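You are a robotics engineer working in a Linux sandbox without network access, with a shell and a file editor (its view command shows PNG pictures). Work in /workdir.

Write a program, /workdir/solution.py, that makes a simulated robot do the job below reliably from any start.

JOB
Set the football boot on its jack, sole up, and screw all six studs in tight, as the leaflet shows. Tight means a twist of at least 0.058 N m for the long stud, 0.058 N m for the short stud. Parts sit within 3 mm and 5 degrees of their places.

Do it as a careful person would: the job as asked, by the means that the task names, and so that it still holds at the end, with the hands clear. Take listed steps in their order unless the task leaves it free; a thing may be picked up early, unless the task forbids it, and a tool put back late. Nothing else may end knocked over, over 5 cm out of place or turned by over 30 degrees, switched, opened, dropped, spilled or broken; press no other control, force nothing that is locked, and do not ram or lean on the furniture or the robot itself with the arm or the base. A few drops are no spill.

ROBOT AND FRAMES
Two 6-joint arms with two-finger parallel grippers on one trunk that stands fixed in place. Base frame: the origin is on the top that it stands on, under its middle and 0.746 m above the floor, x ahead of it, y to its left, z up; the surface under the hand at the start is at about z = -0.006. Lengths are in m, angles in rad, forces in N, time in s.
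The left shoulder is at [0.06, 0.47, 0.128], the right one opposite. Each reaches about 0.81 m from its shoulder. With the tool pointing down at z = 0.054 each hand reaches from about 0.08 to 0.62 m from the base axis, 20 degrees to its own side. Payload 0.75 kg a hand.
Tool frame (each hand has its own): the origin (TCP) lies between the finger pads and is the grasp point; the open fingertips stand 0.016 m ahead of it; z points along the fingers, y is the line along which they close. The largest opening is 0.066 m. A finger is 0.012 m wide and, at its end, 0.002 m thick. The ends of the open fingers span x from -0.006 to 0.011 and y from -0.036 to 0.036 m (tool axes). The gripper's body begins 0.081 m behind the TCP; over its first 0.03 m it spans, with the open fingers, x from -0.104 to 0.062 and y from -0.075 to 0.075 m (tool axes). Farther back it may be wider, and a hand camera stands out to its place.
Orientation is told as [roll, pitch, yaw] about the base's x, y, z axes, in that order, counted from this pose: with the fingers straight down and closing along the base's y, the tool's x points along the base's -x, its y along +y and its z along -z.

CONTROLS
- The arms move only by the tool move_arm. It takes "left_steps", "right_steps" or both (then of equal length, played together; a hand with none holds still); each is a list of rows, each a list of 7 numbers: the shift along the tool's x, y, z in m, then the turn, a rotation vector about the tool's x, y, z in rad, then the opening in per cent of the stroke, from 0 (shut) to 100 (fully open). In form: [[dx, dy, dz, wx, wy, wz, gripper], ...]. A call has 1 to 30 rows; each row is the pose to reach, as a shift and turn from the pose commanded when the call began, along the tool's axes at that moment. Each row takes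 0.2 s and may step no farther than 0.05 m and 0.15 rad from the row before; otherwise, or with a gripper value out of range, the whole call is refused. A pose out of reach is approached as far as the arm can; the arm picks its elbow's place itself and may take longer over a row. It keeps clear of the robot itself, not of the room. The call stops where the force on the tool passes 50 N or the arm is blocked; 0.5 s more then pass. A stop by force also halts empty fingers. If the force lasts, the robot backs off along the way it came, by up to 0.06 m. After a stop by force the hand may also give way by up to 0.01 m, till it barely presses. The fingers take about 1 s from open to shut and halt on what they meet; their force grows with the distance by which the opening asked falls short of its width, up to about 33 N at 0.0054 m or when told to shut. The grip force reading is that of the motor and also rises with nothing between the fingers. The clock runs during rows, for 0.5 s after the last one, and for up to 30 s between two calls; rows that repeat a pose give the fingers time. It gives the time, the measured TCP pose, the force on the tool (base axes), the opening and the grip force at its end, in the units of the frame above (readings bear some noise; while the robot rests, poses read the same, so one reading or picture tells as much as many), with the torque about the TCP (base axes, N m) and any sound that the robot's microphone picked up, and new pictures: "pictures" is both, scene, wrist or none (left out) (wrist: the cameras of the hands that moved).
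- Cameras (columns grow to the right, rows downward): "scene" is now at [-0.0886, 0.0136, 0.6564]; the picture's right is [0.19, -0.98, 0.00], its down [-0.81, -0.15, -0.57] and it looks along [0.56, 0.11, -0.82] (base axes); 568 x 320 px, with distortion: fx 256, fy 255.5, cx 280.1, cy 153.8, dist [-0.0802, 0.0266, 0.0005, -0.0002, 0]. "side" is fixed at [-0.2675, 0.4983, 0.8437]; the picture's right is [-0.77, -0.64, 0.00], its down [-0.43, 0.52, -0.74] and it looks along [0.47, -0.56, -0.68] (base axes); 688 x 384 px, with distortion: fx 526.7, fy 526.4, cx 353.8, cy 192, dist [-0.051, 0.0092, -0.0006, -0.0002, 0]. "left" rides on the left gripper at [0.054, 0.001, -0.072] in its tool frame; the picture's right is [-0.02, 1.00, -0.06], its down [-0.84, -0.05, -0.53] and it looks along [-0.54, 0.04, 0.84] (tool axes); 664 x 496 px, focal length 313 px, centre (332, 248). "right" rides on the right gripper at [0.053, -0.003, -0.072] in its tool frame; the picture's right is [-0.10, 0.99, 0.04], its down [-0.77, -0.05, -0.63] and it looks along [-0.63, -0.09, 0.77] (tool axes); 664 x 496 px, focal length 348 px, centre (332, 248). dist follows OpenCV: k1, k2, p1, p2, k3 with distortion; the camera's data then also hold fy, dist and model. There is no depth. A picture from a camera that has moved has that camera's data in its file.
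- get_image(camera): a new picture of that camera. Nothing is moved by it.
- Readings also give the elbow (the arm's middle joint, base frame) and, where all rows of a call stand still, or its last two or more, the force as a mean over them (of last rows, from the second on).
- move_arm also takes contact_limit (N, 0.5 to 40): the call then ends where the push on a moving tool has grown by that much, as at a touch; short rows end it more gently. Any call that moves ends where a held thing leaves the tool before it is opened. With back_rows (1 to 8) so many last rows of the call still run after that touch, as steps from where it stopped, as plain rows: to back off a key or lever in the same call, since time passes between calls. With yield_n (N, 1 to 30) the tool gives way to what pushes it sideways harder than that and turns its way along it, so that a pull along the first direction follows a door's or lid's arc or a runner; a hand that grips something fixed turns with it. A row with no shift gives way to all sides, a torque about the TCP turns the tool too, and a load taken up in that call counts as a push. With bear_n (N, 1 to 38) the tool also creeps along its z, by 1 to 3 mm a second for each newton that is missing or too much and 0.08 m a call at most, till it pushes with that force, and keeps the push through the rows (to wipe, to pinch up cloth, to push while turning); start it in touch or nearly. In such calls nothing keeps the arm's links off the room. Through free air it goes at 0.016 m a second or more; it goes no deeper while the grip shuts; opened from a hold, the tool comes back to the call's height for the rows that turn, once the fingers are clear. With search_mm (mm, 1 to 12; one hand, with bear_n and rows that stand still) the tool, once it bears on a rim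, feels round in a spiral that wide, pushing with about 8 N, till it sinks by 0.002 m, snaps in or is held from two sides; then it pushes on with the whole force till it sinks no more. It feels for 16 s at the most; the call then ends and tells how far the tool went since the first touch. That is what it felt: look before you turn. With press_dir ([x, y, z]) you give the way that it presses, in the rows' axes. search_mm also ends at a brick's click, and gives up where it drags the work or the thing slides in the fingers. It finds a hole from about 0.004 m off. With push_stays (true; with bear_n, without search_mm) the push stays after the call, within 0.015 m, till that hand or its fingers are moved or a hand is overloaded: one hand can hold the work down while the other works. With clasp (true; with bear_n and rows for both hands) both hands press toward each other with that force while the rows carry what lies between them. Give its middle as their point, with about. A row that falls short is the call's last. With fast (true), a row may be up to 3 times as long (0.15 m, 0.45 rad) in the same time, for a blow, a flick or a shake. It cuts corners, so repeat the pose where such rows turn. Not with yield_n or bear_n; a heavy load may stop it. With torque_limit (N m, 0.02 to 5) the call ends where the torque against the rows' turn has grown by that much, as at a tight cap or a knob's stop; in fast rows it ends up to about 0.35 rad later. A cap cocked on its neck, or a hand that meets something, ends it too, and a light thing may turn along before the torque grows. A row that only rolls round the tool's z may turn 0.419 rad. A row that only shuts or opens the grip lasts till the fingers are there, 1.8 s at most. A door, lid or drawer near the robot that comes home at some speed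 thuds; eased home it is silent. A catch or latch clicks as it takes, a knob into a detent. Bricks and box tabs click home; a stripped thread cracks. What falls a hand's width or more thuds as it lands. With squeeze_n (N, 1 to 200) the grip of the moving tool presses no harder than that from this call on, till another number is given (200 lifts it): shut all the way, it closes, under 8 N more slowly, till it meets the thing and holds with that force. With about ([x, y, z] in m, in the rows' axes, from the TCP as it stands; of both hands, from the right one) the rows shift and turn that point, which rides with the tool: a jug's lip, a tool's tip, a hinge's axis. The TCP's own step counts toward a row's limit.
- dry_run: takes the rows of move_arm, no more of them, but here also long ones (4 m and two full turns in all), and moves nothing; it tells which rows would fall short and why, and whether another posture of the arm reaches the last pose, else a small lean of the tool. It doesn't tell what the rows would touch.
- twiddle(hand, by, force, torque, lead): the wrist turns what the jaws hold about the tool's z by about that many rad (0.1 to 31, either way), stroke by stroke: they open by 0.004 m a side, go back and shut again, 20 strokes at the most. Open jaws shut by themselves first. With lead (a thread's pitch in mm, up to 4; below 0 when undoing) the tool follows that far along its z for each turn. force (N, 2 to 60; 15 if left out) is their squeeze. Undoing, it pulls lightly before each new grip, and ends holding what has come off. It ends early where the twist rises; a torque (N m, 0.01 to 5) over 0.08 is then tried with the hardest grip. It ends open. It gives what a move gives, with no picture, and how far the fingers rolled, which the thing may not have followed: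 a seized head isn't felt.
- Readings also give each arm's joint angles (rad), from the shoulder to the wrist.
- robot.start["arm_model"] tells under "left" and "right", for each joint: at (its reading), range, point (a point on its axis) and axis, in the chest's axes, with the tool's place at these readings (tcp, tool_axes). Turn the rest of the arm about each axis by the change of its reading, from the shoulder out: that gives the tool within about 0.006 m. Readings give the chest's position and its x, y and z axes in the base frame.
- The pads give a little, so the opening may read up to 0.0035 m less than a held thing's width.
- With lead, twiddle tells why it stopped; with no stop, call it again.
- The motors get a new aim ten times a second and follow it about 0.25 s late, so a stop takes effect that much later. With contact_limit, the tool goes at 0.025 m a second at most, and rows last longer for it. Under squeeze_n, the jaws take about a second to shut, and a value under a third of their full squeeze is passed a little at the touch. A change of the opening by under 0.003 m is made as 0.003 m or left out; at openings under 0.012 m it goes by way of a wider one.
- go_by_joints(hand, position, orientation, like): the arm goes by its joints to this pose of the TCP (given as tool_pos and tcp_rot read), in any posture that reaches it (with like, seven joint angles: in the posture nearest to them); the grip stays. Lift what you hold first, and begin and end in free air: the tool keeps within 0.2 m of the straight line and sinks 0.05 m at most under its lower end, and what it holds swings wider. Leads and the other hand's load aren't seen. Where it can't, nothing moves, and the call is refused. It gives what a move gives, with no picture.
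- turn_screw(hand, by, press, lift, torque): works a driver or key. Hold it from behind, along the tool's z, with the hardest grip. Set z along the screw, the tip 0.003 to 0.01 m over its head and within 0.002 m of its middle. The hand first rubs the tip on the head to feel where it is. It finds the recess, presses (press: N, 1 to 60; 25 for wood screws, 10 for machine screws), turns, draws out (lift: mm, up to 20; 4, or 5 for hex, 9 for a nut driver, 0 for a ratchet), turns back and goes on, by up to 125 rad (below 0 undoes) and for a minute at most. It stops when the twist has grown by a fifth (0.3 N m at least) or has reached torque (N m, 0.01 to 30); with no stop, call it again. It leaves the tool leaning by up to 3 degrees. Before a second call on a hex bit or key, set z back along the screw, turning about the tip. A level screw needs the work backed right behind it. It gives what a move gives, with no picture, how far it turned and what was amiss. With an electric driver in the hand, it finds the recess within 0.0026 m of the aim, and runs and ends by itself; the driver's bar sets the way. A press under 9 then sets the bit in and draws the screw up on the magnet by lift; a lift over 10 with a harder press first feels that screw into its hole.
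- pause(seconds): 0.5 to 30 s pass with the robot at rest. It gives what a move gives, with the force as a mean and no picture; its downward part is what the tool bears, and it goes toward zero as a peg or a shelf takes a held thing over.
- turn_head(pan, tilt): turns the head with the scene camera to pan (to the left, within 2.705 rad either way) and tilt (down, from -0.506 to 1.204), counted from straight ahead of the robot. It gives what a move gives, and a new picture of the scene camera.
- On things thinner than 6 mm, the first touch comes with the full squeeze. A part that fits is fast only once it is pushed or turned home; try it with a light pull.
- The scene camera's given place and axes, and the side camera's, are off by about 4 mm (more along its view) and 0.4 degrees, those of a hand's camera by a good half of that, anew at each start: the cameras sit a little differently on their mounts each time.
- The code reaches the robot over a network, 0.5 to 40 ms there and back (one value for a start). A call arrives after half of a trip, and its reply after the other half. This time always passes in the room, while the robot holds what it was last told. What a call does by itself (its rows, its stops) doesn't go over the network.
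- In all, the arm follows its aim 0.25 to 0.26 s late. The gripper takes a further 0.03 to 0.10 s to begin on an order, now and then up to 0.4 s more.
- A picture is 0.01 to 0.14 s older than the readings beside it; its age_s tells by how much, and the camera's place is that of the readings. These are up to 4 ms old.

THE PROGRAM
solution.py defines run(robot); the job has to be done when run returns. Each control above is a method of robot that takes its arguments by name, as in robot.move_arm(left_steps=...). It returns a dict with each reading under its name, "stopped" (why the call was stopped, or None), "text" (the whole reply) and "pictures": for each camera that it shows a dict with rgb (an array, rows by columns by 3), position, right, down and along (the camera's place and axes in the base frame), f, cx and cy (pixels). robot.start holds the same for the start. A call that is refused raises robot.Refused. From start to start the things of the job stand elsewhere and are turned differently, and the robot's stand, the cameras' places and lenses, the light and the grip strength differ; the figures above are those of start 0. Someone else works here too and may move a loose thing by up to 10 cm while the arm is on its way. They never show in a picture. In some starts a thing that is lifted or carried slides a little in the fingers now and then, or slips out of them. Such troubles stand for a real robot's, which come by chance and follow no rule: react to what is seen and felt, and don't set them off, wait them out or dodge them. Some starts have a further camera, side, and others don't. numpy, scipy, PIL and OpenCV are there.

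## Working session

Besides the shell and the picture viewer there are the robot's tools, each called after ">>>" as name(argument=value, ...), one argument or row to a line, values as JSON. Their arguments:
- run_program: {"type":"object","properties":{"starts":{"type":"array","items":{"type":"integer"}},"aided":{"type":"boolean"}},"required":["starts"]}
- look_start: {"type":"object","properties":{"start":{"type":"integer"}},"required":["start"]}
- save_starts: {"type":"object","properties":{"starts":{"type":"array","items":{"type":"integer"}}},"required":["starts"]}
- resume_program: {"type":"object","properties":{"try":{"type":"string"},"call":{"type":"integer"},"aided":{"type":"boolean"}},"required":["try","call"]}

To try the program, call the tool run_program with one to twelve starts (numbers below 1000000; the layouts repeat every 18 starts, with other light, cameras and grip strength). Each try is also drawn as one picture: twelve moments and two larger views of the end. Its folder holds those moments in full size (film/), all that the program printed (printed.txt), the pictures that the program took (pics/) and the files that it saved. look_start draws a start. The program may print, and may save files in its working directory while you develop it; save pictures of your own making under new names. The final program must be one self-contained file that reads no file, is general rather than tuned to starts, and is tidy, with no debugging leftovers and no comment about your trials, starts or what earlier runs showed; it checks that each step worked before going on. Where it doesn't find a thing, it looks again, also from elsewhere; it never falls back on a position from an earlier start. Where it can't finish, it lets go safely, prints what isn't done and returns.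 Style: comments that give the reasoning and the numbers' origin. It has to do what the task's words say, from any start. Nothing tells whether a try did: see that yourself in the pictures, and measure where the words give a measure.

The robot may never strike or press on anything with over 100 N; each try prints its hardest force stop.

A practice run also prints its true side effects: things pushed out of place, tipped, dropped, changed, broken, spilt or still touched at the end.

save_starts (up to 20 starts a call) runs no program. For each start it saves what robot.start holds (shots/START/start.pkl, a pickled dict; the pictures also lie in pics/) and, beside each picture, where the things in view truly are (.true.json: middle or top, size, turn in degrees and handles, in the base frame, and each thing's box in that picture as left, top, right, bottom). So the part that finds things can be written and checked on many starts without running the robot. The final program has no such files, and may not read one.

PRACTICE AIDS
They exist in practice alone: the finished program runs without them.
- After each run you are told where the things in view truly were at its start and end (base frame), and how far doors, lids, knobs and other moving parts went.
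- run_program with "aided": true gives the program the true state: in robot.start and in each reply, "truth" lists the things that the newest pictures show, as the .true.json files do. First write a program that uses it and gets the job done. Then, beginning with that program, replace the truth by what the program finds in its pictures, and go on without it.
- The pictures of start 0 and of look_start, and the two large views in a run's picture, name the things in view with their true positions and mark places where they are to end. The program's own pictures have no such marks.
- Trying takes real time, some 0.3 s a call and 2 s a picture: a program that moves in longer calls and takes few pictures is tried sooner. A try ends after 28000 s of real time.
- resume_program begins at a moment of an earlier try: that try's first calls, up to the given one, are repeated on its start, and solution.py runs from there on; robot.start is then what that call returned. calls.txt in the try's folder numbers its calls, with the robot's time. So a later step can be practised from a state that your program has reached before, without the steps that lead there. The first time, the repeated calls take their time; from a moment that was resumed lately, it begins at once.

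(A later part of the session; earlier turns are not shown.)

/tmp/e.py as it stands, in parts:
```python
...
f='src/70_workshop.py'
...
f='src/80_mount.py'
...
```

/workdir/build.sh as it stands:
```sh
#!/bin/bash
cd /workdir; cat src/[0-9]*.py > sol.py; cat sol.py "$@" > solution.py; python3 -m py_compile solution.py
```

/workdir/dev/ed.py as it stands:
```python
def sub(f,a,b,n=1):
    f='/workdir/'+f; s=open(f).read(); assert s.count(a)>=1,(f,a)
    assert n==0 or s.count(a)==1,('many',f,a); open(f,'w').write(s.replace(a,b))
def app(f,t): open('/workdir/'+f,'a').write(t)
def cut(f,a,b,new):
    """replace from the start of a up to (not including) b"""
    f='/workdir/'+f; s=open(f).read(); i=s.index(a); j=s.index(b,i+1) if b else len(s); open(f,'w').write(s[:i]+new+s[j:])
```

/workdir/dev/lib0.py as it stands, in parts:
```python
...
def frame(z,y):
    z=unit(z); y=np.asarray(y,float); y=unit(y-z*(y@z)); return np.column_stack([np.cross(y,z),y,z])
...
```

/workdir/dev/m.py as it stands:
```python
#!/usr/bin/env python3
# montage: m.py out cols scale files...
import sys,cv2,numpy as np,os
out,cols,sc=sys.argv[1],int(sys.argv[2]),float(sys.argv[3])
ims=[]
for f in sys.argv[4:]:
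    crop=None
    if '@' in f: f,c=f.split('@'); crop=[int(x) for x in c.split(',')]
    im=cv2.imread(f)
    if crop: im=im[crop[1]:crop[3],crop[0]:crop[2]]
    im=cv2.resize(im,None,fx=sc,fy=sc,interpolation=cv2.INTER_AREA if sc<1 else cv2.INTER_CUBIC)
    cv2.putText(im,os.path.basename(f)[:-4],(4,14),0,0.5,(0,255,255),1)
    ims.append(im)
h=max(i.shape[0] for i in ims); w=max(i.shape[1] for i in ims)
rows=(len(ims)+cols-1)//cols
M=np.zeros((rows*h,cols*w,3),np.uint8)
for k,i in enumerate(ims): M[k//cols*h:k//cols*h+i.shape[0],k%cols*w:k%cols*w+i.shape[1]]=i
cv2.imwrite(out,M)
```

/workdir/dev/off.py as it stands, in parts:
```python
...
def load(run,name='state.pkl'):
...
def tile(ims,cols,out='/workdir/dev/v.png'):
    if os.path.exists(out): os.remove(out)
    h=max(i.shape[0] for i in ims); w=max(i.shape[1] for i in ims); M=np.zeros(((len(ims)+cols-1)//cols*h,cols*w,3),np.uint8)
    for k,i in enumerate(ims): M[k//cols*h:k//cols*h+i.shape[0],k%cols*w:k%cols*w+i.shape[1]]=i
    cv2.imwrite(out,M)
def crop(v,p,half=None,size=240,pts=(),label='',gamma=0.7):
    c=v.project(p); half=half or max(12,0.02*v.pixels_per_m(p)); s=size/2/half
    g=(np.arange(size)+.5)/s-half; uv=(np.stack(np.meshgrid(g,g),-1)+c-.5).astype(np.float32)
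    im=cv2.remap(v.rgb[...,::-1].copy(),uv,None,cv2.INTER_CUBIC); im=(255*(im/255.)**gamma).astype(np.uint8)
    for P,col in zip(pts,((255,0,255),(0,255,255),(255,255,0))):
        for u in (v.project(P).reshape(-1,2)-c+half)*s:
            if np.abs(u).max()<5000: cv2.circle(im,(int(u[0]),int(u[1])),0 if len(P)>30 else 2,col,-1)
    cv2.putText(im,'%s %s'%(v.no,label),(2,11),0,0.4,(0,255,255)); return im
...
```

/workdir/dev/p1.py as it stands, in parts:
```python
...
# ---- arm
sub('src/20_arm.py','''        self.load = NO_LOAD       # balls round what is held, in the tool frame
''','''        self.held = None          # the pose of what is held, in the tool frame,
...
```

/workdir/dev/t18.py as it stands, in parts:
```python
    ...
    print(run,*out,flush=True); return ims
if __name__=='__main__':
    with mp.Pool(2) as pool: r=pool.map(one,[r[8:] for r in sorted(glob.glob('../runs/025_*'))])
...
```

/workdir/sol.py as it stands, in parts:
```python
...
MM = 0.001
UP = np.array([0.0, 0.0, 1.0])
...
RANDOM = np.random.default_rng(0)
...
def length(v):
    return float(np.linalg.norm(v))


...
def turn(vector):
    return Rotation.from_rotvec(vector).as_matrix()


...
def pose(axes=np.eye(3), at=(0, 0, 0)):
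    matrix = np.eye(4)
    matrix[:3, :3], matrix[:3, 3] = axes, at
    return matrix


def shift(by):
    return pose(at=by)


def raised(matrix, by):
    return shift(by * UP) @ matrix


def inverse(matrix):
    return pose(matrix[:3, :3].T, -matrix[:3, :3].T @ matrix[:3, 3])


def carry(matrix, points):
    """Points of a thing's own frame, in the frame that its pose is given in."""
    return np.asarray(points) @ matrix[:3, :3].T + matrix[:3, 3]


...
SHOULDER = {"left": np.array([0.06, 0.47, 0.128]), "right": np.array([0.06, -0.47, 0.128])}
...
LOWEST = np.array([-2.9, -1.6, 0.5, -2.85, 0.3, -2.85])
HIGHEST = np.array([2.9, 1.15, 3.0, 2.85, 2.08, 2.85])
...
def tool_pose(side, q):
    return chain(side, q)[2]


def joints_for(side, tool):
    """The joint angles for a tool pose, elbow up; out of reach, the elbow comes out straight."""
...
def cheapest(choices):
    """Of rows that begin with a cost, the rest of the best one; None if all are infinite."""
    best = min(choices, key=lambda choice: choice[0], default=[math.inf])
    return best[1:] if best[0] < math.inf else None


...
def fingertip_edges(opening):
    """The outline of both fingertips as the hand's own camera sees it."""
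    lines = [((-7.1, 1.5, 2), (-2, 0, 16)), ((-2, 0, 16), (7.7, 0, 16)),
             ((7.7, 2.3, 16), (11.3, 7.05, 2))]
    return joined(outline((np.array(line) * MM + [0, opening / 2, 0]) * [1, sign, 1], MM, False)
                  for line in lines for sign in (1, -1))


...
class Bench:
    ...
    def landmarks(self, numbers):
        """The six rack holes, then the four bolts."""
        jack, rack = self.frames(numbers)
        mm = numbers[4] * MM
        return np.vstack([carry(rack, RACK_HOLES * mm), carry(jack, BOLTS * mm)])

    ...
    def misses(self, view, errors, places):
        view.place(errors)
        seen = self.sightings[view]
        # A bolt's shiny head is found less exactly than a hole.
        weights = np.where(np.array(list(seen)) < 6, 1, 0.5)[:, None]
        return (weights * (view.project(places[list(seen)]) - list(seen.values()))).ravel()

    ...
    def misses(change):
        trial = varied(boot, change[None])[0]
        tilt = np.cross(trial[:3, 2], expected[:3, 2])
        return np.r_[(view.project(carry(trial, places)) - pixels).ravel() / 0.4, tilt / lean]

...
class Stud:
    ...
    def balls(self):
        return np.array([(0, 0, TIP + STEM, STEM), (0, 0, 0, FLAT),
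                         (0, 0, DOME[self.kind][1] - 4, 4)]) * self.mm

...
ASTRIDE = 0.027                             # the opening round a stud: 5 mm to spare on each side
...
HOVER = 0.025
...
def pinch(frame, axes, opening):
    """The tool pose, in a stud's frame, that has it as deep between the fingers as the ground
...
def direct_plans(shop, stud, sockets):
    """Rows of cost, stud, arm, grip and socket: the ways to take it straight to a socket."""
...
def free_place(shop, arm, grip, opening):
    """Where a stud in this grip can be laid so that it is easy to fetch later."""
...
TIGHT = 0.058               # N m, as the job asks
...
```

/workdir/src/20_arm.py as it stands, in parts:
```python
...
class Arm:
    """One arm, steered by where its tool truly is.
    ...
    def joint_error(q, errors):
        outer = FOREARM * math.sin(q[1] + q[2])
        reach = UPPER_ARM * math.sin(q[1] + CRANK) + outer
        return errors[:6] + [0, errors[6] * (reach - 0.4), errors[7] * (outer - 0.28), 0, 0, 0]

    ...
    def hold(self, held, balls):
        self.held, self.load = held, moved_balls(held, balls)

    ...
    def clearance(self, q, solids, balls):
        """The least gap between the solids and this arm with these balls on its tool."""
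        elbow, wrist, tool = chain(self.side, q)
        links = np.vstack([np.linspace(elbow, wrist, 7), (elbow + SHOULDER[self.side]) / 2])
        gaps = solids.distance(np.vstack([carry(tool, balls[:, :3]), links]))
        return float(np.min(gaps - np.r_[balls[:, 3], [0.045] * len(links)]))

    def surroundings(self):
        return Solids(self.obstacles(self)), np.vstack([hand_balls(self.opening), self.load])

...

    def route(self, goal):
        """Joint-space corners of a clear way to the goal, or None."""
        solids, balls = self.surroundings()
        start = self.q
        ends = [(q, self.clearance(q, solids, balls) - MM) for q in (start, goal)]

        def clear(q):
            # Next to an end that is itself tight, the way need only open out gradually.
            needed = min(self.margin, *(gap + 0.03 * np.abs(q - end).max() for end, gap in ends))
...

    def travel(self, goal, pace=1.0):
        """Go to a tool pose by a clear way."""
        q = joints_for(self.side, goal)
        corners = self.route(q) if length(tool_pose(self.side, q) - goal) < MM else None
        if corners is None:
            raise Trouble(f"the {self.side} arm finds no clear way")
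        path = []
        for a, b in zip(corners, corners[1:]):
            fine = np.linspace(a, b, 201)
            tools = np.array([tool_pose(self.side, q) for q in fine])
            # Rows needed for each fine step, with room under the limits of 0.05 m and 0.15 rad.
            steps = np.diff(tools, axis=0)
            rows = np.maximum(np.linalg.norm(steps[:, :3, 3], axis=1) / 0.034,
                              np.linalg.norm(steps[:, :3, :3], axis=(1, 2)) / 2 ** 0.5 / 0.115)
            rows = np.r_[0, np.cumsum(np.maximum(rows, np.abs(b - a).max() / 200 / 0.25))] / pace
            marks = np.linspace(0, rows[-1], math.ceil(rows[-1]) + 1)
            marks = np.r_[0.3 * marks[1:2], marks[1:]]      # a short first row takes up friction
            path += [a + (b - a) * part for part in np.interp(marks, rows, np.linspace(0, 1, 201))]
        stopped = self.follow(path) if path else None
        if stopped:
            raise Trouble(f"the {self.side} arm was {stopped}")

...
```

>>> run_program(
  starts=[0,1,2,3,4,5,24,7,8,9,29,32],
  aided=true,
)

```text
start 0: the program ran to its end; ended at 1515 s after 919 calls; force stops 0; side effects: none; picture: runs/026_start0/film.png
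truly, at the start (base frame, m): football boot middle [0.278, 0.18, 0.034], turned -162.0 degrees; long stud middle [0.246, -0.271, 0.002], turned -180.0 degrees; long stud middle [0.353, -0.266, 0.002], turned 103.0 degrees; short stud middle [0.303, 0.022, 0.011], turned 146.0 degrees; short stud middle [0.208, -0.091, 0.002], turned 4.0 degrees; short stud middle [0.258, -0.304, 0.002], turned -148.0 degrees; short stud middle [0.328, -0.309, 0.002], turned -128.0 degrees; leaflet middle [0.494, -0.037, 0.127], turned -77.0 degrees
truly, at the end (base frame, m): football boot middle [0.263, -0.015, 0.065], turned -78.0 degrees; long stud middle [0.237, 0.045, 0.112], turned -66.0 degrees; long stud middle [0.27, 0.052, 0.112], turned -56.0 degrees; short stud middle [0.248, -0.034, 0.109], turned 163.0 degrees; short stud middle [0.255, -0.079, 0.109], turned 19.0 degrees; short stud middle [0.288, -0.026, 0.109], turned -68.0 degrees; short stud middle [0.295, -0.07, 0.109], turned 74.0 degrees
done

start 1: the program ran to its end; ended at 1151 s after 746 calls; force stops 0; side effects: none; picture: runs/026_start1/film.png
truly, at the start (base frame, m): football boot middle [0.365, 0.205, 0.028], turned 166.0 degrees; long stud middle [0.23, -0.145, -0.003], turned 159.0 degrees; long stud middle [0.444, 0.109, -0.003], turned 175.0 degrees; short stud middle [0.306, 0.016, 0.007], turned 74.0 degrees; short stud middle [0.21, -0.217, -0.003], turned 19.0 degrees; short stud middle [0.223, -0.004, -0.003], turned -59.0 degrees; short stud middle [0.475, 0.043, -0.003], turned 160.0 degrees; leaflet middle [0.605, 0.038, 0.123], turned -91.0 degrees
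truly, at the end (base frame, m): football boot middle [0.327, 0.041, 0.058], turned -91.0 degrees; long stud middle [0.23, -0.145, -0.003], turned 159.0 degrees; long stud middle [0.316, 0.102, 0.102], turned 178.0 degrees; short stud middle [0.348, 0.026, 0.099], turned 66.0 degrees; short stud middle [0.344, -0.017, 0.099], turned -52.0 degrees; short stud middle [0.305, -0.016, 0.099], turned -174.0 degrees; short stud middle [0.309, 0.027, 0.099], turned 171.0 degrees

  File "solution.py", line 1921, in pick_stud
    arm.travel(raised(stud.frame @ grip, HOVER))
    ~~~~~~~~~~^^^^^^^^^^^^^^^^^^^^^^^^^^^^^^^^^^
  File "solution.py", line 484, in travel
    raise Trouble(f"the {self.side} arm finds no clear way")
<run_path>.Trouble: the left arm finds no clear way

start 2: the program ran to its end; ended at 1016 s after 670 calls; force stops 0; side effects: the hand isn't clear of stud; picture: runs/026_start2/film.png
truly, at the start (base frame, m): football boot middle [0.244, 0.239, 0.035], turned 150.0 degrees; long stud middle [0.143, 0.042, 0.003], turned 59.0 degrees; long stud middle [0.261, -0.28, 0.003], turned 76.0 degrees; short stud middle [0.107, -0.066, 0.003], turned -162.0 degrees; short stud middle [0.322, -0.028, 0.003], turned 168.0 degrees; short stud middle [0.294, -0.166, 0.003], turned 3.0 degrees; short stud middle [0.144, -0.25, 0.003], turned 143.0 degrees; leaflet middle [0.486, -0.096, 0.128], turned -107.0 degrees
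truly, at the end (base frame, m): football boot middle [0.246, 0.004, 0.065], turned -105.0 degrees; long stud middle [0.143, 0.042, 0.003], turned 59.0 degrees; long stud middle [0.25, 0.067, 0.116], turned -166.0 degrees; short stud middle [0.263, -0.017, 0.107], turned -106.0 degrees; short stud middle [0.249, -0.058, 0.107], turned -159.0 degrees; short stud middle [0.225, -0.006, 0.108], turned -170.0 degrees; short stud middle [0.21, -0.048, 0.107], turned 9.0 degrees; leaflet middle [0.486, -0.096, 0.128], turned -107.0 degrees
File "solution.py", line 505, in park
    self.travel(pose(np.diag([-1.0, 1, -1]), place))
    ~~~~~~~~~~~^^^^^^^^^^^^^^^^^^^^^^^^^^^^^^^^^^^^^
  File "solution.py", line 484, in travel
    raise Trouble(f"the {self.side} arm finds no clear way")
<run_path>.Trouble: the right arm finds no clear way

start 3: the program ran to its end; ended at 1357 s after 890 calls; force stops 0; side effects: none; picture: runs/026_start3/film.png
truly, at the start (base frame, m): football boot middle [0.241, 0.068, 0.035], turned -172.0 degrees; long stud middle [0.208, -0.017, 0.004], turned 18.0 degrees; long stud middle [0.294, -0.23, 0.004], turned 125.0 degrees; short stud middle [0.348, -0.079, 0.004], turned -94.0 degrees; short stud middle [0.35, -0.211, 0.004], turned -153.0 degrees; short stud middle [0.343, -0.126, 0.004], turned -113.0 degrees; short stud middle [0.125, -0.242, 0.004], turned 139.0 degrees
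truly, at the end (base frame, m): football boot middle [0.262, -0.095, 0.065], turned -106.0 degrees; long stud middle [0.299, -0.041, 0.11], turned 85.0 degrees; long stud middle [0.267, -0.032, 0.11], turned -88.0 degrees; short stud middle [0.241, -0.104, 0.108], turned -66.0 degrees; short stud middle [0.226, -0.145, 0.107], turned -98.0 degrees; short stud middle [0.279, -0.115, 0.108], turned 146.0 degrees; short stud middle [0.264, -0.156, 0.108], turned 65.0 degrees; leaflet middle [0.551, -0.174, 0.129], turned -99.0 degrees
done

start 4: the program ran to its end; ended at 1077 s after 683 calls; force stops 0; side effects: none; picture: runs/026_start4/film.png
truly, at the start (base frame, m): football boot middle [0.157, 0.244, 0.038], turned -111.0 degrees; long stud middle [0.295, 0.054, 0.004], turned 76.0 degrees; long stud middle [0.34, -0.04, 0.004], turned -82.0 degrees; short stud middle [0.153, 0.032, 0.004], turned 70.0 degrees; short stud middle [0.384, -0.156, 0.004], turned -48.0 degrees; short stud middle [0.298, 0.141, 0.004], turned -5.0 degrees; short stud middle [0.253, -0.081, 0.004], turned -77.0 degrees; leaflet middle [0.503, 0.044, 0.129], turned -76.0 degrees
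truly, at the end (base frame, m): football boot middle [0.227, 0.027, 0.069], turned -83.0 degrees; long stud middle [0.206, 0.09, 0.117], turned -85.0 degrees; long stud middle [0.241, 0.094, 0.117], turned -55.0 degrees; short stud middle [0.252, 0.014, 0.114], turned -82.0 degrees; short stud middle [0.213, -0.038, 0.114], turned 15.0 degrees; short stud middle [0.211, 0.008, 0.114], turned -109.0 degrees; short stud middle [0.255, -0.032, 0.114], turned -93.0 degrees
done

start 5: the program ran to its end; ended at 1292 s after 867 calls; force stops 0; side effects: none; picture: runs/026_start5/film.png
truly, at the start (base frame, m): football boot middle [0.266, 0.287, 0.04], turned -173.0 degrees; long stud middle [0.381, 0.026, 0.007], turned 169.0 degrees; long stud middle [0.189, 0.123, 0.017], turned 45.0 degrees; short stud middle [0.126, -0.032, 0.007], turned 146.0 degrees; short stud middle [0.265, 0.103, 0.017], turned 157.0 degrees; short stud middle [0.16, -0.157, 0.007], turned -97.0 degrees; short stud middle [0.208, 0.093, 0.017], turned -9.0 degrees
truly, at the end (base frame, m): football boot middle [0.221, 0.074, 0.072], turned -83.0 degrees; long stud middle [0.2, 0.137, 0.119], turned -109.0 degrees; long stud middle [0.234, 0.142, 0.119], turned 101.0 degrees; short stud middle [0.207, 0.01, 0.116], turned 26.0 degrees; short stud middle [0.246, 0.061, 0.117], turned 78.0 degrees; short stud middle [0.248, 0.015, 0.116], turned 17.0 degrees; short stud middle [0.205, 0.056, 0.117], turned 97.0 degrees
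done

start 24: the program ran to its end; ended at 1486 s after 1060 calls; force stops 0; side effects: none; picture: runs/026_start24/film.png
truly, at the start (base frame, m): football boot middle [0.233, 0.288, 0.029], turned -157.0 degrees; long stud middle [0.306, -0.076, -0.002], turned -85.0 degrees; long stud middle [0.189, 0.12, -0.002], turned 96.0 degrees; short stud middle [0.417, -0.075, -0.002], turned 46.0 degrees; short stud middle [0.151, -0.025, -0.002], turned 93.0 degrees; short stud middle [0.314, 0.139, -0.001], turned 179.0 degrees; short stud middle [0.291, 0.024, 0.007], turned 60.0 degrees
truly, at the end (base frame, m): football boot middle [0.274, 0.044, 0.059], turned -96.0 degrees; long stud middle [0.268, 0.106, 0.102], turned -18.0 degrees; long stud middle [0.3, 0.102, 0.102], turned -179.0 degrees; short stud middle [0.247, -0.011, 0.1], turned 106.0 degrees; short stud middle [0.285, -0.015, 0.1], turned 62.0 degrees; short stud middle [0.255, 0.031, 0.1], turned 145.0 degrees; short stud middle [0.293, 0.027, 0.1], turned -158.0 degrees
done

start 7: the program ran to its end; ended at 346 s after 142 calls; force stops 0; side effects: stud is still touched; picture: runs/026_start7/film.png
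truly, at the start (base frame, m): football boot middle [0.287, 0.248, 0.032], turned -110.0 degrees; long stud middle [0.265, -0.012, 0.001], turned -67.0 degrees; long stud middle [0.237, 0.04, 0.001], turned 105.0 degrees; short stud middle [0.224, -0.047, 0.001], turned -122.0 degrees; short stud middle [0.47, -0.179, 0.001], turned 62.0 degrees; short stud middle [0.286, 0.102, 0.01], turned 49.0 degrees; short stud middle [0.483, -0.114, 0.001], turned -61.0 degrees; leaflet middle [0.612, 0.174, 0.126], turned -80.0 degrees
truly, at the end (base frame, m): football boot middle [0.287, 0.248, 0.032], turned -110.0 degrees; long stud middle [0.169, -0.007, 0.001], turned -60.0 degrees; long stud middle [0.237, 0.04, 0.001], turned 105.0 degrees; short stud middle [0.224, -0.047, 0.001], turned -122.0 degrees; short stud middle [0.443, -0.206, 0.001], turned -59.0 degrees; short stud middle [0.169, 0.114, 0.001], turned 150.0 degrees; short stud middle [0.45, -0.049, 0.029], turned 101.0 degrees; leaflet middle [0.612, 0.174, 0.126], turned -80.0 degrees
m)
    ~~~~~~~~^^^^^^^^^^^
  File "solution.py", line 1973, in lay_down
    arm.travel(raised(tool, HOVER))
    ~~~~~~~~~~^^^^^^^^^^^^^^^^^^^^^
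  File "solution.py", line 484, in travel
    raise Trouble(f"the {self.side} arm finds no clear way")
<run_path>.Trouble: the right arm finds no clear way

start 8: the program ran to its end; ended at 559 s after 265 calls; force stops 0; side effects: the hand isn't clear of stud; picture: runs/026_start8/film.png
truly, at the start (base frame, m): football boot middle [0.276, 0.222, 0.037], turned -154.0 degrees; long stud middle [0.194, -0.173, 0.005], turned 167.0 degrees; long stud middle [0.287, -0.052, 0.015], turned -51.0 degrees; short stud middle [0.308, -0.163, 0.005], turned 40.0 degrees; short stud middle [0.368, -0.079, 0.005], turned 149.0 degrees; short stud middle [0.229, 0.08, 0.005], turned 148.0 degrees; short stud middle [0.291, -0.323, 0.005], turned 81.0 degrees; leaflet middle [0.532, -0.184, 0.131], turned -98.0 degrees
truly, at the end (base frame, m): football boot middle [0.29, -0.025, 0.066], turned -98.0 degrees; long stud middle [0.194, -0.173, 0.005], turned 167.0 degrees; long stud middle [0.137, -0.158, 0.005], turned 149.0 degrees; short stud middle [0.338, -0.309, 0.005], turned 119.0 degrees; short stud middle [0.163, -0.11, 0.005], turned 178.0 degrees; short stud middle [0.27, -0.038, 0.112], turned 123.0 degrees; short stud middle [0.291, -0.323, 0.005], turned 81.0 degrees; leaflet middle [0.532, -0.184, 0.131], turned -98.0 degrees
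rm, tool, 2 * math.pi * (gap / stud.mm - 0.9) / PITCH)
    ~~~~~~~~^^^^^^^^^^^^^^^^^^^^^^^^^^^^^^^^^^^^^^^^^^^^^^^^^^^^^^^^
  File "solution.py", line 2203, in run_down
    raise Trouble("the fingers came off a stud while turning it")
<run_path>.Trouble: the fingers came off a stud while turning it

start 9: the program ran to its end; ended at 1339 s after 908 calls; force stops 0; side effects: none; picture: runs/026_start9/film.png
truly, at the start (base frame, m): football boot middle [0.226, 0.215, 0.039], turned -118.0 degrees; long stud middle [0.277, -0.036, 0.016], turned 35.0 degrees; long stud middle [0.282, -0.301, 0.006], turned 55.0 degrees; short stud middle [0.344, -0.071, 0.016], turned 7.0 degrees; short stud middle [0.315, -0.12, 0.006], turned -107.0 degrees; short stud middle [0.247, 0.047, 0.016], turned 64.0 degrees; short stud middle [0.234, -0.223, 0.006], turned 134.0 degrees; leaflet middle [0.524, 0.059, 0.132], turned -60.0 degrees
truly, at the end (base frame, m): football boot middle [0.274, -0.023, 0.069], turned -77.0 degrees; long stud middle [0.28, 0.044, 0.115], turned -45.0 degrees; long stud middle [0.247, 0.036, 0.115], turned -23.0 degrees; short stud middle [0.305, -0.077, 0.112], turned 115.0 degrees; short stud middle [0.265, -0.086, 0.112], turned -6.0 degrees; short stud middle [0.299, -0.033, 0.113], turned -112.0 degrees; short stud middle [0.259, -0.042, 0.112], turned -62.0 degrees
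done

start 29: the program ran to its end; ended at 168 s after 59 calls; force stops 0; side effects: stud is still touched; picture: runs/026_start29/film.png
truly, at the start (base frame, m): football boot middle [0.359, 0.169, 0.03], turned 176.0 degrees; long stud middle [0.336, -0.126, -0.001], turned 157.0 degrees; long stud middle [0.253, -0.013, 0.008], turned 175.0 degrees; short stud middle [0.357, -0.234, -0.001], turned 121.0 degrees; short stud middle [0.155, 0.024, -0.001], turned 52.0 degrees; short stud middle [0.247, -0.091, 0.008], turned -151.0 degrees; short stud middle [0.106, -0.209, -0.001], turned -177.0 degrees; leaflet middle [0.522, -0.101, 0.124], turned -100.0 degrees
truly, at the end (base frame, m): football boot middle [0.359, 0.169, 0.03], turned 176.0 degrees; long stud middle [0.336, -0.126, -0.001], turned 157.0 degrees; long stud middle [0.253, -0.014, 0.029], turned 126.0 degrees; short stud middle [0.357, -0.234, -0.001], turned 121.0 degrees; short stud middle [0.155, 0.024, -0.001], turned 52.0 degrees; short stud middle [0.247, -0.091, 0.008], turned -151.0 degrees; short stud middle [0.106, -0.209, -0.001], turned -177.0 degrees; leaflet middle [0.522, -0.101, 0.124], turned -100.0 degrees
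m)
    ~~~~~~~~^^^^^^^^^^^
  File "solution.py", line 1973, in lay_down
    arm.travel(raised(tool, HOVER))
    ~~~~~~~~~~^^^^^^^^^^^^^^^^^^^^^
  File "solution.py", line 484, in travel
    raise Trouble(f"the {self.side} arm finds no clear way")
<run_path>.Trouble: the right arm finds no clear way

start 32: the program ran to its end; ended at 1413 s after 912 calls; force stops 0; side effects: none; picture: runs/026_start32/film.png
truly, at the start (base frame, m): football boot middle [0.236, 0.244, 0.035], turned 175.0 degrees; long stud middle [0.315, -0.022, 0.003], turned 5.0 degrees; long stud middle [0.193, -0.117, 0.003], turned 5.0 degrees; short stud middle [0.254, -0.109, 0.003], turned -33.0 degrees; short stud middle [0.373, -0.169, 0.003], turned -127.0 degrees; short stud middle [0.165, 0.02, 0.003], turned -176.0 degrees; short stud middle [0.268, 0.101, 0.003], turned 51.0 degrees; leaflet middle [0.524, -0.055, 0.128], turned -95.0 degrees
truly, at the end (base frame, m): football boot middle [0.239, -0.001, 0.066], turned -97.0 degrees; long stud middle [0.234, 0.065, 0.113], turned 42.0 degrees; long stud middle [0.268, 0.061, 0.113], turned 85.0 degrees; short stud middle [0.25, -0.063, 0.11], turned -109.0 degrees; short stud middle [0.209, -0.058, 0.11], turned 124.0 degrees; short stud middle [0.219, -0.014, 0.11], turned 9.0 degrees; short stud middle [0.259, -0.019, 0.11], turned 77.0 degrees
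done
```

```bash
cd /workdir && cat > dev/sum.sh <<'EOF'
#!/bin/bash
for d in /workdir/runs/$1_start*; do echo "== ${d##*/} tight=$(grep -c TIGHT $d/log.txt) $(tail -1 $d/log.txt | cut -c1-10)"; grep -E "TROUBLE|Error|pulled|nudged|thud|  ! " $d/log.txt | grep -v "it sank\|bear" | cut -c1-${2:-150} | head -${3:-8}; done
EOF
chmod +x dev/sum.sh; dev/sum.sh 026
```

```text
== 026_start0 tight=6  918 1442 
  52  152 TROUBLE a short stud no longer lies as it was seen
 137  345    ! move_arm ['the right tool went since the first touch: [0.0002, -0.0064, -0.0045]']
 146  376    ! move_arm ['the right tool went since the first touch: [-0.0008, 0.0012, 0.0001]']
 154  405    ! move_arm ['the right tool went since the first touch: [0.001, 0.0002, 0.0]']
 163  433    ! move_arm ['the right tool went since the first touch: [0.003, 0.0042, -0.0002]']
 169  461    ! move_arm ['the right tool went since the first touch: [-0.0001, 0.0033, 0.0009]']
 175  490    ! move_arm ['the right tool went since the first touch: [0.0004, -0.0053, -0.0005]']
 176  492 TROUBLE the boot does not go onto the pin
== 026_start1 tight=5 
 604  941 TROUBLE a long stud no longer lies as it was seen
 746 1139 TROUBLE the left arm finds no clear way
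 746 1141 TROUBLE the left arm finds no clear way
 746 1143 TROUBLE the left arm finds no clear way
 746 1146 TROUBLE the left arm finds no clear way
 746 1148 TROUBLE the left arm finds no clear way
 746 1150 TROUBLE the left arm finds no clear way
 746 1153 TROUBLE the left arm finds no clear way
== 026_start2 tight=4 
 111  296    ! move_arm ['the right tool went since the first touch: [-0.0008, -0.001, -0.0001]']
 495  802 TROUBLE a short stud had to be laid elsewhere first
 655 1026 pulled 5.941 [0.57 2.02 5.32]
 670 1050 TROUBLE the right arm finds no clear way
 670 1052 TROUBLE the right arm finds no clear way
 670 1053 TROUBLE the right arm finds no clear way
 670 1055 TROUBLE the right arm finds no clear way
 670 1057 TROUBLE the right arm finds no clear way
== 026_start24 tight=6 1059 1425 
  84  211 nudged left [-6.6  37.42  0.  ] [ 2.98 -4.77  4.03] [ 0.02  0.03 -1.  ] est y0 t48 | truth ('short', [0.313, 0.15, 0.0], 138.0, 77)
 120  310    ! move_arm ['the right tool went since the first touch: [0.0005, 0.0012, -0.0002]']
 129  340    ! move_arm ['the right tool went since the first touch: [0.0004, -0.0002, -0.0003]']
 567  876 TROUBLE the fingers did not close on the short stud
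 861 1230 TROUBLE a stud turns without getting tight
 915 1282 pulled 2.472 [-0.43 -0.31  0.3 ]
 961 1343    ! move_arm ['stopped in row 13 (left hand): the held thing left the tool; the commanded pose is now the measured one'] ('left', [0.3043, 
 963 1344 TROUBLE the fingers came off a stud while turning it
== 026_start29 tight=0 
  52  149 TROUBLE the right arm finds no clear way
  53  158 TROUBLE the right arm finds no clear way
  54  169 TROUBLE the right arm finds no clear way
  55  174 TROUBLE the right arm finds no clear way
  56  183 TROUBLE the right arm finds no clear way
  57  190 TROUBLE the right arm finds no clear way
  58  198 TROUBLE the right arm finds no clear way
  59  204 TROUBLE the right arm finds no clear way
== 026_start3 tight=6  888 1295 
 196  441    ! move_arm ['the right tool went since the first touch: [0.0001, 0.0014, 0.0002]']
== 026_start32 tight=6  911 1352 
 108  272 nudged left [-19.    32.91   0.  ] [ 0.34  0.54 -0.73] [-0.  0. -1.] est y140 t89 | truth ('short', [0.252, 0.125, 0.003], 31.0, 90)
 463  785 pulled 5.816 [-0.26  1.28  1.92]
 560  935 pulled 0.614 [-0.41 -0.02  0.3 ]
== 026_start4 tight=6  682 1051 
 117  296    ! move_arm ['the right tool went since the first touch: [0.0007, -0.0003, -0.0004]']
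== 026_start5 tight=6  866 1254 
 146  369    ! move_arm ['the right tool went since the first touch: [0.0001, -0.0006, 0.0004]']
 427  748    ! move_arm ['stopped in row 1 (right hand): the held thing left the tool; the commanded pose is now the measured one'] ('right', [0.225, 
 429  750 TROUBLE the fingers came off a stud while turning it
 467  797 pulled 0.918 [-1.19 -0.24  0.74]
 570  919 TROUBLE a short stud binds 1.4 mm above its seat
 580  929    ! move_arm ['stopped in row 5 (right hand): the held thing left the tool; the commanded pose is now the measured one'] ('right', [0.2565,
 582  931 TROUBLE the fingers came off a stud while turning it
 606  951    ! move_arm ['stopped in row 1 (right hand): the held thing left the tool; the commanded pose is now the measured one'] ('right', [0.2684,
== 026_start7 tight=0 
 135  299 TROUBLE the right arm finds no clear way
 136  301 TROUBLE the right arm finds no clear way
 137  304 TROUBLE the right arm finds no clear way
 138  306 TROUBLE the right arm finds no clear way
 139  309 TROUBLE the right arm finds no clear way
 140  312 TROUBLE the right arm finds no clear way
 141  314 TROUBLE the right arm finds no clear way
 142  317 TROUBLE the right arm finds no clear way
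== 026_start8 tight=0 
  53  141 nudged right [38.  0.  0.] [0.63 0.84 0.25] [ 0.03  0.08 -1.  ] est y40 t89 | truth ('short', [0.338, -0.163, 0.005], 40.0, 90)
 147  351    ! move_arm ['the right tool went since the first touch: [0.0022, 0.0046, -0.0011]']
 163  398 TROUBLE a short stud no longer lies as it was seen
 165  406 TROUBLE a short stud no longer lies as it was seen
 201  462 TROUBLE the fingers came off a stud while turning it
 216  483 TROUBLE the fingers came off a stud while turning it
 227  494 TROUBLE the fingers did not close on the standing stud
 239  506 TROUBLE the fingers did not close on the standing stud
== 026_start9 tight=6  907 1381 
 112  301    ! move_arm ['the right tool went since the first touch: [-0.0009, -0.0008, -0.0011]']
 138  343 pulled 3.005 [-0.29 -0.82  2.61]
 679 1111 pulled 1.477 [-0.36 -0.52  0.39]
```

```bash
cd /workdir
cat > dev/t22.py <<'EOF'
from off import *
for run in ('026_start1','026_start2','026_start7','026_start29'):
    print('==',run); print(''.join(l[:170]+'\n'*(len(l)>170) for l in [l for l in open('../runs/%s/log.txt'%run) if l[:4].strip().isdigit() and 'TROUBLE' not in l and 'Traceback' not in l][-3:]),end='')
EOF
cd dev; python3 t22.py; tail -3 ../runs/026_start2/calls.txt | cut -c1-300; ls ../runs/026_start2 | grep -v "^v"
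```

```text
== 026_start1
 746 1148 plan left 5 slant 55.000
 746 1151 plan left 5 slant 55.000
 746 1153 plan left 5 slant 55.000
== 026_start2
 670 1057 checkpoint 670 started
 670 1059 checkpoint 670 started
 670 1060 checkpoint 670 started
== 026_start7
 126  284 inspect 40 short 1.647 [ 442.48 -210.79   -0.  ] est y-58 t89 | truth ('short', [0.443, -0.206, 0.001], -59.0, 90) 0.614
 130  294 pick 41 right short 1.800 [ 0.6   1.99 -0.38] 1.920 est y-170 t89 | truth ('short', [0.451, -0.049, 0.001], 100.0, 90)
 134  296 gripped [ 0.14 -0.21  0.62] 0.015
== 026_start29
  46  130 checkpoint 46 surveyed
  48  137 pick 21 right long 1.061 [-1.17  0.23  0.02] 0.890 est y175 t89 | truth ('long ', [0.253, -0.013, 0.008], 175.0, 90)
  51  140 gripped [0.53 0.35 0.39] 0.021
668 1013.5 s get_image
669 1014.5 s move_arm
670 1016.2 s move_arm
calls.txt
cp115.pkl
cp140.pkl
cp251.pkl
cp273.pkl
cp358.pkl
cp382.pkl
cp479.pkl
cp48.pkl
cp519.pkl
cp629.pkl
cp670.pkl
cp79.pkl
film
film.png
log.txt
pics
printed.txt
solution.py
state.pkl
```

```bash
cd /workdir && ls runs/026_start2/film | tail -4; python3 dev/m.py dev/v.png 2 0.55 $(for s in 1 2 7 29; do ls runs/026_start$s/film/* | tail -1; done)
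```

```text
08_567s.png
09_778s.png
10_909s.png
11_1016s.png
```

View /workdir/dev/v.png

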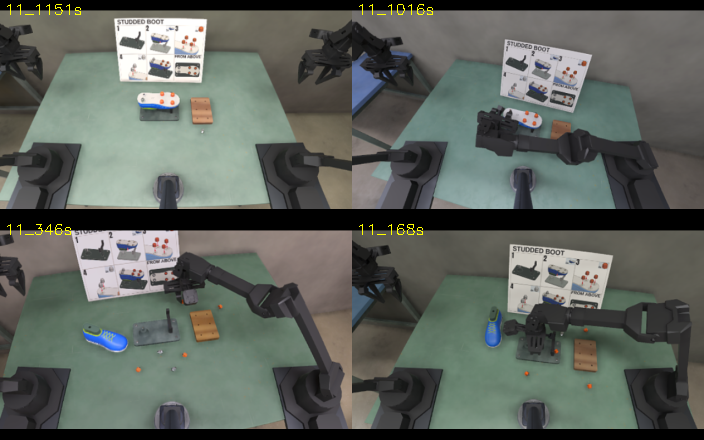

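```bash
cd /workdir && cat >> dev/off.py <<'EOF'
def cp(run,call):
    class U(pickle.Unpickler):
        def persistent_load(s,i): return None if i=='robot' else getattr(sol,i[6:])
    return U(open('/workdir/runs/%s/cp%d.pkl'%(run,call),'rb')).load()
def put(arm,tool):
    q=joints_for(arm.side,tool); arm.q_read=q-Arm.joint_error(q-arm.errors[:6],arm.errors)
def studs_of(S): 
    out=[]
    for d in S:
        s=Stud(d['kind'],d['frame'],d['mm']); s.__dict__.update(d); out.append(s)
    return out
EOF
cat > dev/t23.py <<'EOF'
from off import *
import time
def cases():
    w=cp('026_start2',670); a=w.right; yield '2',w,a,pose(np.diag([-1.0,1,-1]),SHOULDER['right']+[.24,0,.14])
    w,V,S=load('026_start1'); w.studs=studs_of(S['studs'])
    for a in w.arms: put(a,pose(np.diag([-1.0,1,-1]),SHOULDER[a.side]+[.24,0,.14])); a.margin=.015
    s=[s for s in w.studs if s.socket is None][0]; st,a,g,k=cheapest(direct_plans(w,s,[5])); a.opening=ASTRIDE; yield '1',w,a,raised(s.frame@g,HOVER)
    for run,op in (('026_start7',ASTRIDE),('026_start29',.034)):
        w,V,S=load(run); w.studs=studs_of(S['studs']); v=V[-1]; s=studs_of([[n for n in v.note if n[0]=='pick'][0][-1]])[0]; a=w.right
        tool=v.tool; put(a,tool); a.hold(inverse(raised(tool,-HOVER))@s.frame,s.balls()); a.opening=0; a.width=op-.012; a.margin=.015
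        put(w.left,pose(np.diag([-1.0,1,-1]),SHOULDER['left']+[.24,0,.14]))
        grip=inverse(a.held); sh=pinch(pose(turn([math.pi/2,0,0])),grip[:3,:3],op); f=free_place(w,a,sh,op); yield run[9:],w,a,raised(f@sh,HOVER)
if __name__=='__main__':
  for n,w,a,goal in cases():
    so,b=a.surroundings(); q=joints_for(a.side,goal); t0=time.time()
    print(n,a.side,a.q,'%.1f'%(a.clearance(a.q,so,b)*1e3),q,'%.1f'%(a.clearance(q,so,b)*1e3))
    for e,t in ((0,a.tool),(1,goal)): print('   up',np.array([a.clearance(joints_for(a.side,raised(t,h)),so,b) for h in np.arange(0,.12,.015)])*1e3)
EOF
cd dev; python3 t23.py
```

```text
2 right [ 1.54  1.12  0.27 -1.03  1.89 -1.58] 13.0 [ 0.   -0.38  1.82  0.    1.7   0.  ] 65.2
   up [12.96 13.46 12.54 11.68 10.96 10.38  9.95  9.66]
   up [65.23 65.45 65.71 66.03 66.37 66.73 67.09 67.42]
1 left [ 0.   -0.38  1.82  0.    1.7   0.  ] 65.2 [-1.46  0.97  0.78  0.59  1.17 -1.28] 9.5
   up [65.23 65.45 65.71 66.03 66.37 66.73 67.09 67.42]
   up [9.48 9.46 9.49 9.53 9.55 9.53 9.48 9.5 ]
7 right [ 0.83  0.88  0.81 -0.01  1.45 -2.49] 10.2 [0.84 0.96 0.67 0.01 1.51 1.89] 9.5
   up [10.24 10.42 10.54 10.55 10.42 10.13  9.68  9.9 ]
   up [ 9.46  9.46  9.46  9.48  9.67 11.21 10.57 10.08]
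29 right [ 1.17  0.6   1.31 -0.    1.24 -0.3 ] 17.7 [1.42 1.02 0.56 0.01 1.56 2.49] 10.0
   up [17.65 25.51 27.   28.06 28.97 29.71 30.24 30.56]
   up [10.01 10.07 10.36 11.96 12.29 11.46 10.78 10.24]
```

```bash
cd /workdir && cat > /tmp/e.py <<'EOF'
import sys; sys.path.insert(0,'/workdir/dev')
from ed import *
f='src/20_arm.py'
sub(f,"(elbow + SHOULDER[self.side]) / 2])","0.7 * elbow + 0.3 * SHOULDER[self.side]])")
cut(f,"    def route(","    def travel",'''    def route(self, goal, margin):
        """Joint-space corners of a clear way to the goal, or None."""
        solids, balls = self.surroundings()
        start = self.q
        ends = [(q, self.clearance(q, solids, balls) - MM) for q in (start, goal)]

        def clear(q):
            # Next to an end that is itself tight, the way need only open out gradually.
            needed = min(margin, *(gap + 2 * margin * np.abs(q - end).max() for end, gap in ends))
            return self.clearance(q, solids, balls) >= needed

        def open_way(a, b):
            count = math.ceil(span(a, b) / margin) + 1
            return all(clear(a + (b - a) * part)
                       for part in RANDOM.permutation(np.linspace(0, 1, count)))

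        def span(a, b):
            # About the farthest that any part of the arm goes: each joint's lever, in m.
            return float(np.abs(b - a) @ [0.5, 0.5, 0.4, 0.2, 0.2, 0.11])

        def shortened(corners):
            last = next(k for k in reversed(range(len(corners)))
                        if k < 2 or open_way(corners[0], corners[k]))
            return corners[:1] + (shortened(corners[last:]) if last else [])

        if open_way(start, goal):
            return [start, goal]
        # Two trees of ways grow from the ends, by short steps and by long ones, till they meet.
        trees = [[[start]], [[goal]]]
        for attempt in range(600):
            own, other = trees[attempt % 2], trees[1 - attempt % 2]
            if attempt % 4 < 2:
                tool = tool_pose(self.side, own[RANDOM.integers(len(own))][-1])
                q = joints_for(self.side, shift(RANDOM.normal(0.03 * UP, 0.025)) @ tool
                               @ pose(turn(RANDOM.normal(0, 0.08, 3))))
            else:
                q = start + (goal - start) * RANDOM.uniform(-0.1, 1.1)
                q += min(1.0, 0.15 + attempt / 200) * RANDOM.normal(0, [0.5, 0.3, 0.4, 0.7, 0.5, 0.9])
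                q[1:3] -= RANDOM.uniform(0, 0.25, 2)        # there is more room higher up
            q = np.clip(q, LOWEST, HIGHEST)
            branch = min(own, key=lambda path: span(path[-1], q))
            if not (clear(q) and open_way(branch[-1], q)):
                continue
            own.append(branch + [q])
            for facing in sorted(other, key=lambda path: span(path[-1], q))[:3]:
                if open_way(q, facing[-1]):
                    corners = own[-1] + facing[::-1]
                    return shortened(corners[::-1] if attempt % 2 else corners)
        return None

''')
sub(f,"        corners = self.route(q) if length(tool_pose(self.side, q) - goal) < MM else None\n        if corners is None:","        reached = length(tool_pose(self.side, q) - goal) < MM\n        corners = reached and (self.route(q, self.margin) or self.route(q, self.margin / 2))\n        if not corners:")
EOF
python3 /tmp/e.py && ./build.sh dev/dbg.py; cat >> dev/t23.py <<'EOF'
    print([(len(a.route(q,.015) or []),round(time.time()-t0,1)) for _ in range(4)])
EOF
cd dev; python3 t23.py | grep -v " up"; awk '$1>=166 && $1<=245' ../runs/026_start8/log.txt | grep -v "checkpoint" | cut -c1-200
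```

```text
2 right [ 1.54  1.12  0.27 -1.03  1.89 -1.58] 18.6 [ 0.   -0.38  1.82  0.    1.7   0.  ] 104.5
[(3, 0.0), (3, 0.1), (3, 0.1), (3, 0.2)]
1 left [ 0.   -0.38  1.82  0.    1.7   0.  ] 125.3 [-1.46  0.97  0.78  0.59  1.17 -1.28] 15.2
[(4, 0.1), (3, 0.2), (3, 0.2), (3, 0.3)]
7 right [ 0.83  0.88  0.81 -0.01  1.45 -2.49] 24.6 [0.84 0.96 0.67 0.01 1.51 1.89] 22.1
[(2, 0.0), (2, 0.0), (2, 0.0), (2, 0.0)]
29 right [ 1.17  0.6   1.31 -0.    1.24 -0.3 ] 17.7 [1.42 1.02 0.56 0.01 1.56 2.49] 25.7
[(3, 0.0), (3, 0.1), (4, 0.1), (3, 0.1)]
 168  414 pick 38 left short 1.510 [ 0.33 -0.76  0.81] 1.613 est y149 t89 | truth ('short', [0.229, 0.08, 0.005], 148.0, 90)
 171  417 gripped [-0.09 -0.07 -0.21] 0.015
 175  426 in hand 39 0.404 0.416 [-1.29  0.4  -0.25] [-0.04  0.    0.01] est y95 t0 | truth ('short', [0.248, -0.045, 0.134], -174.0, 1)
 175  426 socket 39 0.695 [-3.82  1.8  -0.15]
 179  432 down [-0.64 -0.16  0.22] [-0.97 -0.01  1.08] w14.8 g31 F[0.2 1.8 4.1] T[ 0.29  0.1  -0.04]  sag[ -1. -19.  20.   1.  -1. -10.]
 180  434 turned [-0.69 -0.72  0.75] w14.8 g31 F[ -0.1 -11.7  -0.4] T[0.14 0.02 0.17]  sag[ -1. -19.  20.   1.  -1. -10.]
 181  435 in hand 40 0.422 0.414 [ 0.58 -0.07  0.03] [-0.01  0.    0.01] est y81 t0 | truth ('short', [0.27, -0.038, 0.114], 170.0, 0)
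 181  435 socket 40 0.730 [ 0.07 -0.18  0.1 ]
 181  435 caught? [ 0.24 -0.08  0.87]
 189  447 socket 41 0.522 [ 1.22 -3.27  0.17]
 189  447 socket 42 0.592 [ 2.53  2.21 -0.32]
 189  447 standing 41 0.162 0.386 [-0.08  1.42 11.22] gap 5.929 0.510 est y126 t0 | truth ('short', [0.27, -0.038, 0.114], 170.0, 1)
 198  456 regrip [ 1.8  -1.98 -1.76] [-1.02 -1.4   1.74] w16.3 g8 F[-5.8 -7.   0.7] T[ 0.04 -0.12 -0.08]  sag[-9. 14. -5. -6. 11.  2.]
 201  462 TROUBLE the fingers came off a stud while turning it
 205  468 socket 43 0.539 [-0.6  -3.56  3.03]
 205  468 socket 44 0.657 [0.28 3.16 3.63]
 205  468 standing 43 0.386 0.350 [-0.24 -0.32  8.97] gap 3.683 0.073 est y97 t0 | truth ('short', [0.27, -0.038, 0.113], -117.0, 1)
 213  476 regrip [ 0.35 -0.51 -0.4 ] [-0.23 -0.24  0.94] w17.4 g7 F[-0.3 -1.1  2.7] T[ 0.11 -0.08  0.01]  sag[  2.  11. -12.  -2.   8.  -1.]
 216  483 TROUBLE the fingers came off a stud while turning it
 220  488 socket 45 0.518 [ 0.02 -3.38  2.53]
 220  488 socket 46 0.637 [0.47 3.22 3.34]
 220  488 standing 45 0.471 0.392 [-0.31 -0.15  9.47] gap 4.188 0.051 est y97 t0 | truth ('short', [0.27, -0.038, 0.113], 4.0, 0)
 225  492 regrip [-0.72 -0.26 -0.12] [ 0.32 -0.47 -0.18] w18.1 g8 F[2.5 4.1 4.3] T[-0.04 -0.03  0.05]  sag[  4.   8. -12.  -4.   6.  -1.]
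 227  494 TROUBLE the fingers did not close on the standing stud
 231  499 socket 47 0.650 [0.63 2.98 3.37]
 231  499 socket 48 0.509 [ 0.23 -3.36  2.81]
 231  499 standing 47 0.454 0.485 [-0.1  -0.05  8.81] gap 3.519 -0.000 est y94 t0 | truth ('short', [0.27, -0.038, 0.113], 4.0, 0)
 237  504 regrip [-0.89  0.64 -0.03] [ 0.48 -0.59 -0.51] w18.1 g9 F[0.5 1.9 2.9] T[ 0.02 -0.14  0.07]  sag[-2.  3. -2. -0.  0.  4.]
 239  506 TROUBLE the fingers did not close on the standing stud
 243  510 socket 49 0.660 [0.16 3.2  3.04]
 243  510 socket 50 0.572 [-1.4  -2.69  3.27]
 243  510 standing 49 0.454 0.481 [-0.03 -0.45  9.  ] gap 3.715 0.004 est y95 t0 | truth ('short', [0.27, -0.038, 0.113], 4.0, 0)
```

```bash
cd /workdir/dev && cat > t24.py <<'EOF'
from off import *
import glob
for r in sorted(glob.glob('../runs/026_*')):
    S=pickle.load(open(r+'/state.pkl','rb'))
    print(r[12:],'s%.3f z%.1f'%(S['numbers'][4],S['numbers'][2]*1e3),*['| %s sd%.1f'%(np.round(e[6:]*1e3,1),np.max(np.abs(o-np.median(o,0)))*1e3) for e,o in zip(S['errors'],S['offs'])])
w,V,S=load('026_start8'); print(np.array(S['offs'][0])*1e3); ims=[]
for k in (39,41,42):
    v=V[k]; ims.append(crop(v,carry(v.tool,[0,0,.016]),half=190,size=400,pts=[carry(v.tool,fingertip_edges(v.width)[0])]))
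tile(ims,3)
for v in w.bench.sightings: print(v.no,v.arm.side,len(w.bench.sightings[v]),np.abs(w.bench.misses(v,v.arm.errors,w.bench.landmarks(w.bench.numbers))).mean().round(2),v.q_read)
EOF
python3 t24.py
```

```text
start0 s0.998 z-7.8 | [-4.8 -4.9  0.2  1.  -3.  -4.   0.7  2.1] sd0.2 | [-4.5 -3.1 -0.3  0.6 -2.   0.8 10.1 -1.5] sd0.3
start1 s0.939 z-8.9 | [-1.3  2.3 -0.2 -0.6  2.   6.  -1.8 -0.8] sd0.5 | [10.2 -5.8  2.3 -0.6 -2.2  1.5 -7.6  0.9] sd0.4
start2 s0.971 z-4.5 | [-11.2   0.6  -0.3  -0.7   1.3   2.7   3.2 -10.1] sd0.2 | [  7.4 -13.6  -1.6  -0.7   1.   -4.    5.6   3.7] sd0.3
start24 s0.941 z-7.9 | [ 1.9 -2.2 -1.6  3.3 -0.3  4.4 10.6  5. ] sd0.4 | [-0.5 -1.7  0.3 -0.6 -0.1 -2.9 -1.8 -0.4] sd0.2
start29 s0.957 z-9.8 | [-4.8  5.3 -1.3  0.4  2.4  1.5  4.7  4.5] sd0.3 | [ 2.1 -0.4  1.2  0.6 -1.7  4.2  3.  -9.8] sd0.3
start3 s0.959 z-3.9 | [ 5.7  0.  -0.2  1.   1.1  1.9  5.2 -5.5] sd0.4 | [-1.9 -1.6  1.   0.2 -3.1 -1.4 -0.  -0.5] sd0.2
start32 s0.992 z-6.6 | [-4.6  9.1  0.7  1.9 -1.9  2.4  9.  -8.3] sd0.5 | [ 3.4 -1.   2.2  0.2 -3.6  0.1 -7.2 -3.5] sd0.4
start4 s1.019 z-4.9 | [ 1.  -0.8  0.5  0.5 -2.2  0.6  0.7  1.6] sd0.2 | [-1.5 -9.9 -0.5 -0.2  1.  -0.6 -5.8  2.9] sd0.4
start5 s1.010 z1.6 | [-2.3  2.4 -1.  -2.3  3.7 -1.8 -6.2 -0.2] sd0.5 | [ 4.6 -7.7  0.1  2.4 -1.1  4.2  7.4 -5.8] sd0.3
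start7 s0.943 z-6.9 | [ 0.  -0.1 -0.4  0.2  0.6  4.5  6.  -5.9] sd0.2 | [ 4.1  2.5 -0.3  1.9 -1.1  6.4 11.2 -5.9] sd0.3
start8 s0.961 z-4.1 | [ -6.   -6.9   1.2  -0.2  -1.9   3.4   5.5 -11. ] sd0.4 | [-1.7 -1.  -3.8 -0.4  3.4 -6.6  2.1 12.2] sd0.4
start9 s0.983 z-0.4 | [ 5.5 -0.1 -0.1  0.1 -0.5  0.1  1.5  0.2] sd0.4 | [ 1.9  3.3  0.7  0.6 -2.9 -2.8 -5.6  2.3] sd0.5
[[ 1.97  0.73 -1.32]
 [ 2.14  0.46 -1.21]
 [ 1.76  0.34 -1.11]
 [ 2.08  0.51 -0.87]
 [ 2.1   0.33 -1.33]
 [ 2.05  0.71 -1.38]]
3 right 7 0.27 [ 0.28 -0.42  2.07  0.47  1.65 -0.14]
4 right 8 0.37 [ 2.18 -0.22  2.27 -1.    1.65 -1.26]
5 right 8 0.37 [ 1.5   0.16  1.45 -0.23  1.61  2.36]
6 right 8 0.38 [ 1.17 -0.77  2.36 -0.26  1.25 -0.42]
7 right 10 0.29 [ 1.05  0.27  1.19 -0.24  1.7  -2.21]
8 right 8 0.15 [0.54 0.33 1.47 0.63 1.48 2.24]
9 left 8 0.32 [-0.94  0.2   1.46 -0.41  1.25  0.19]
10 left 7 0.27 [-1.64  0.07  1.86  1.19  0.77  1.71]
11 left 9 0.26 [-1.48  0.33  1.42  0.29  1.04 -1.16]
12 left 8 0.26 [-0.95 -0.15  2.32 -2.08  0.47 -0.93]
13 left 9 0.16 [-0.52  0.17  1.87 -1.38  1.07 -1.81]
14 left 8 0.21 [-1.05 -0.08  1.75  0.01  0.77  1.83]
```

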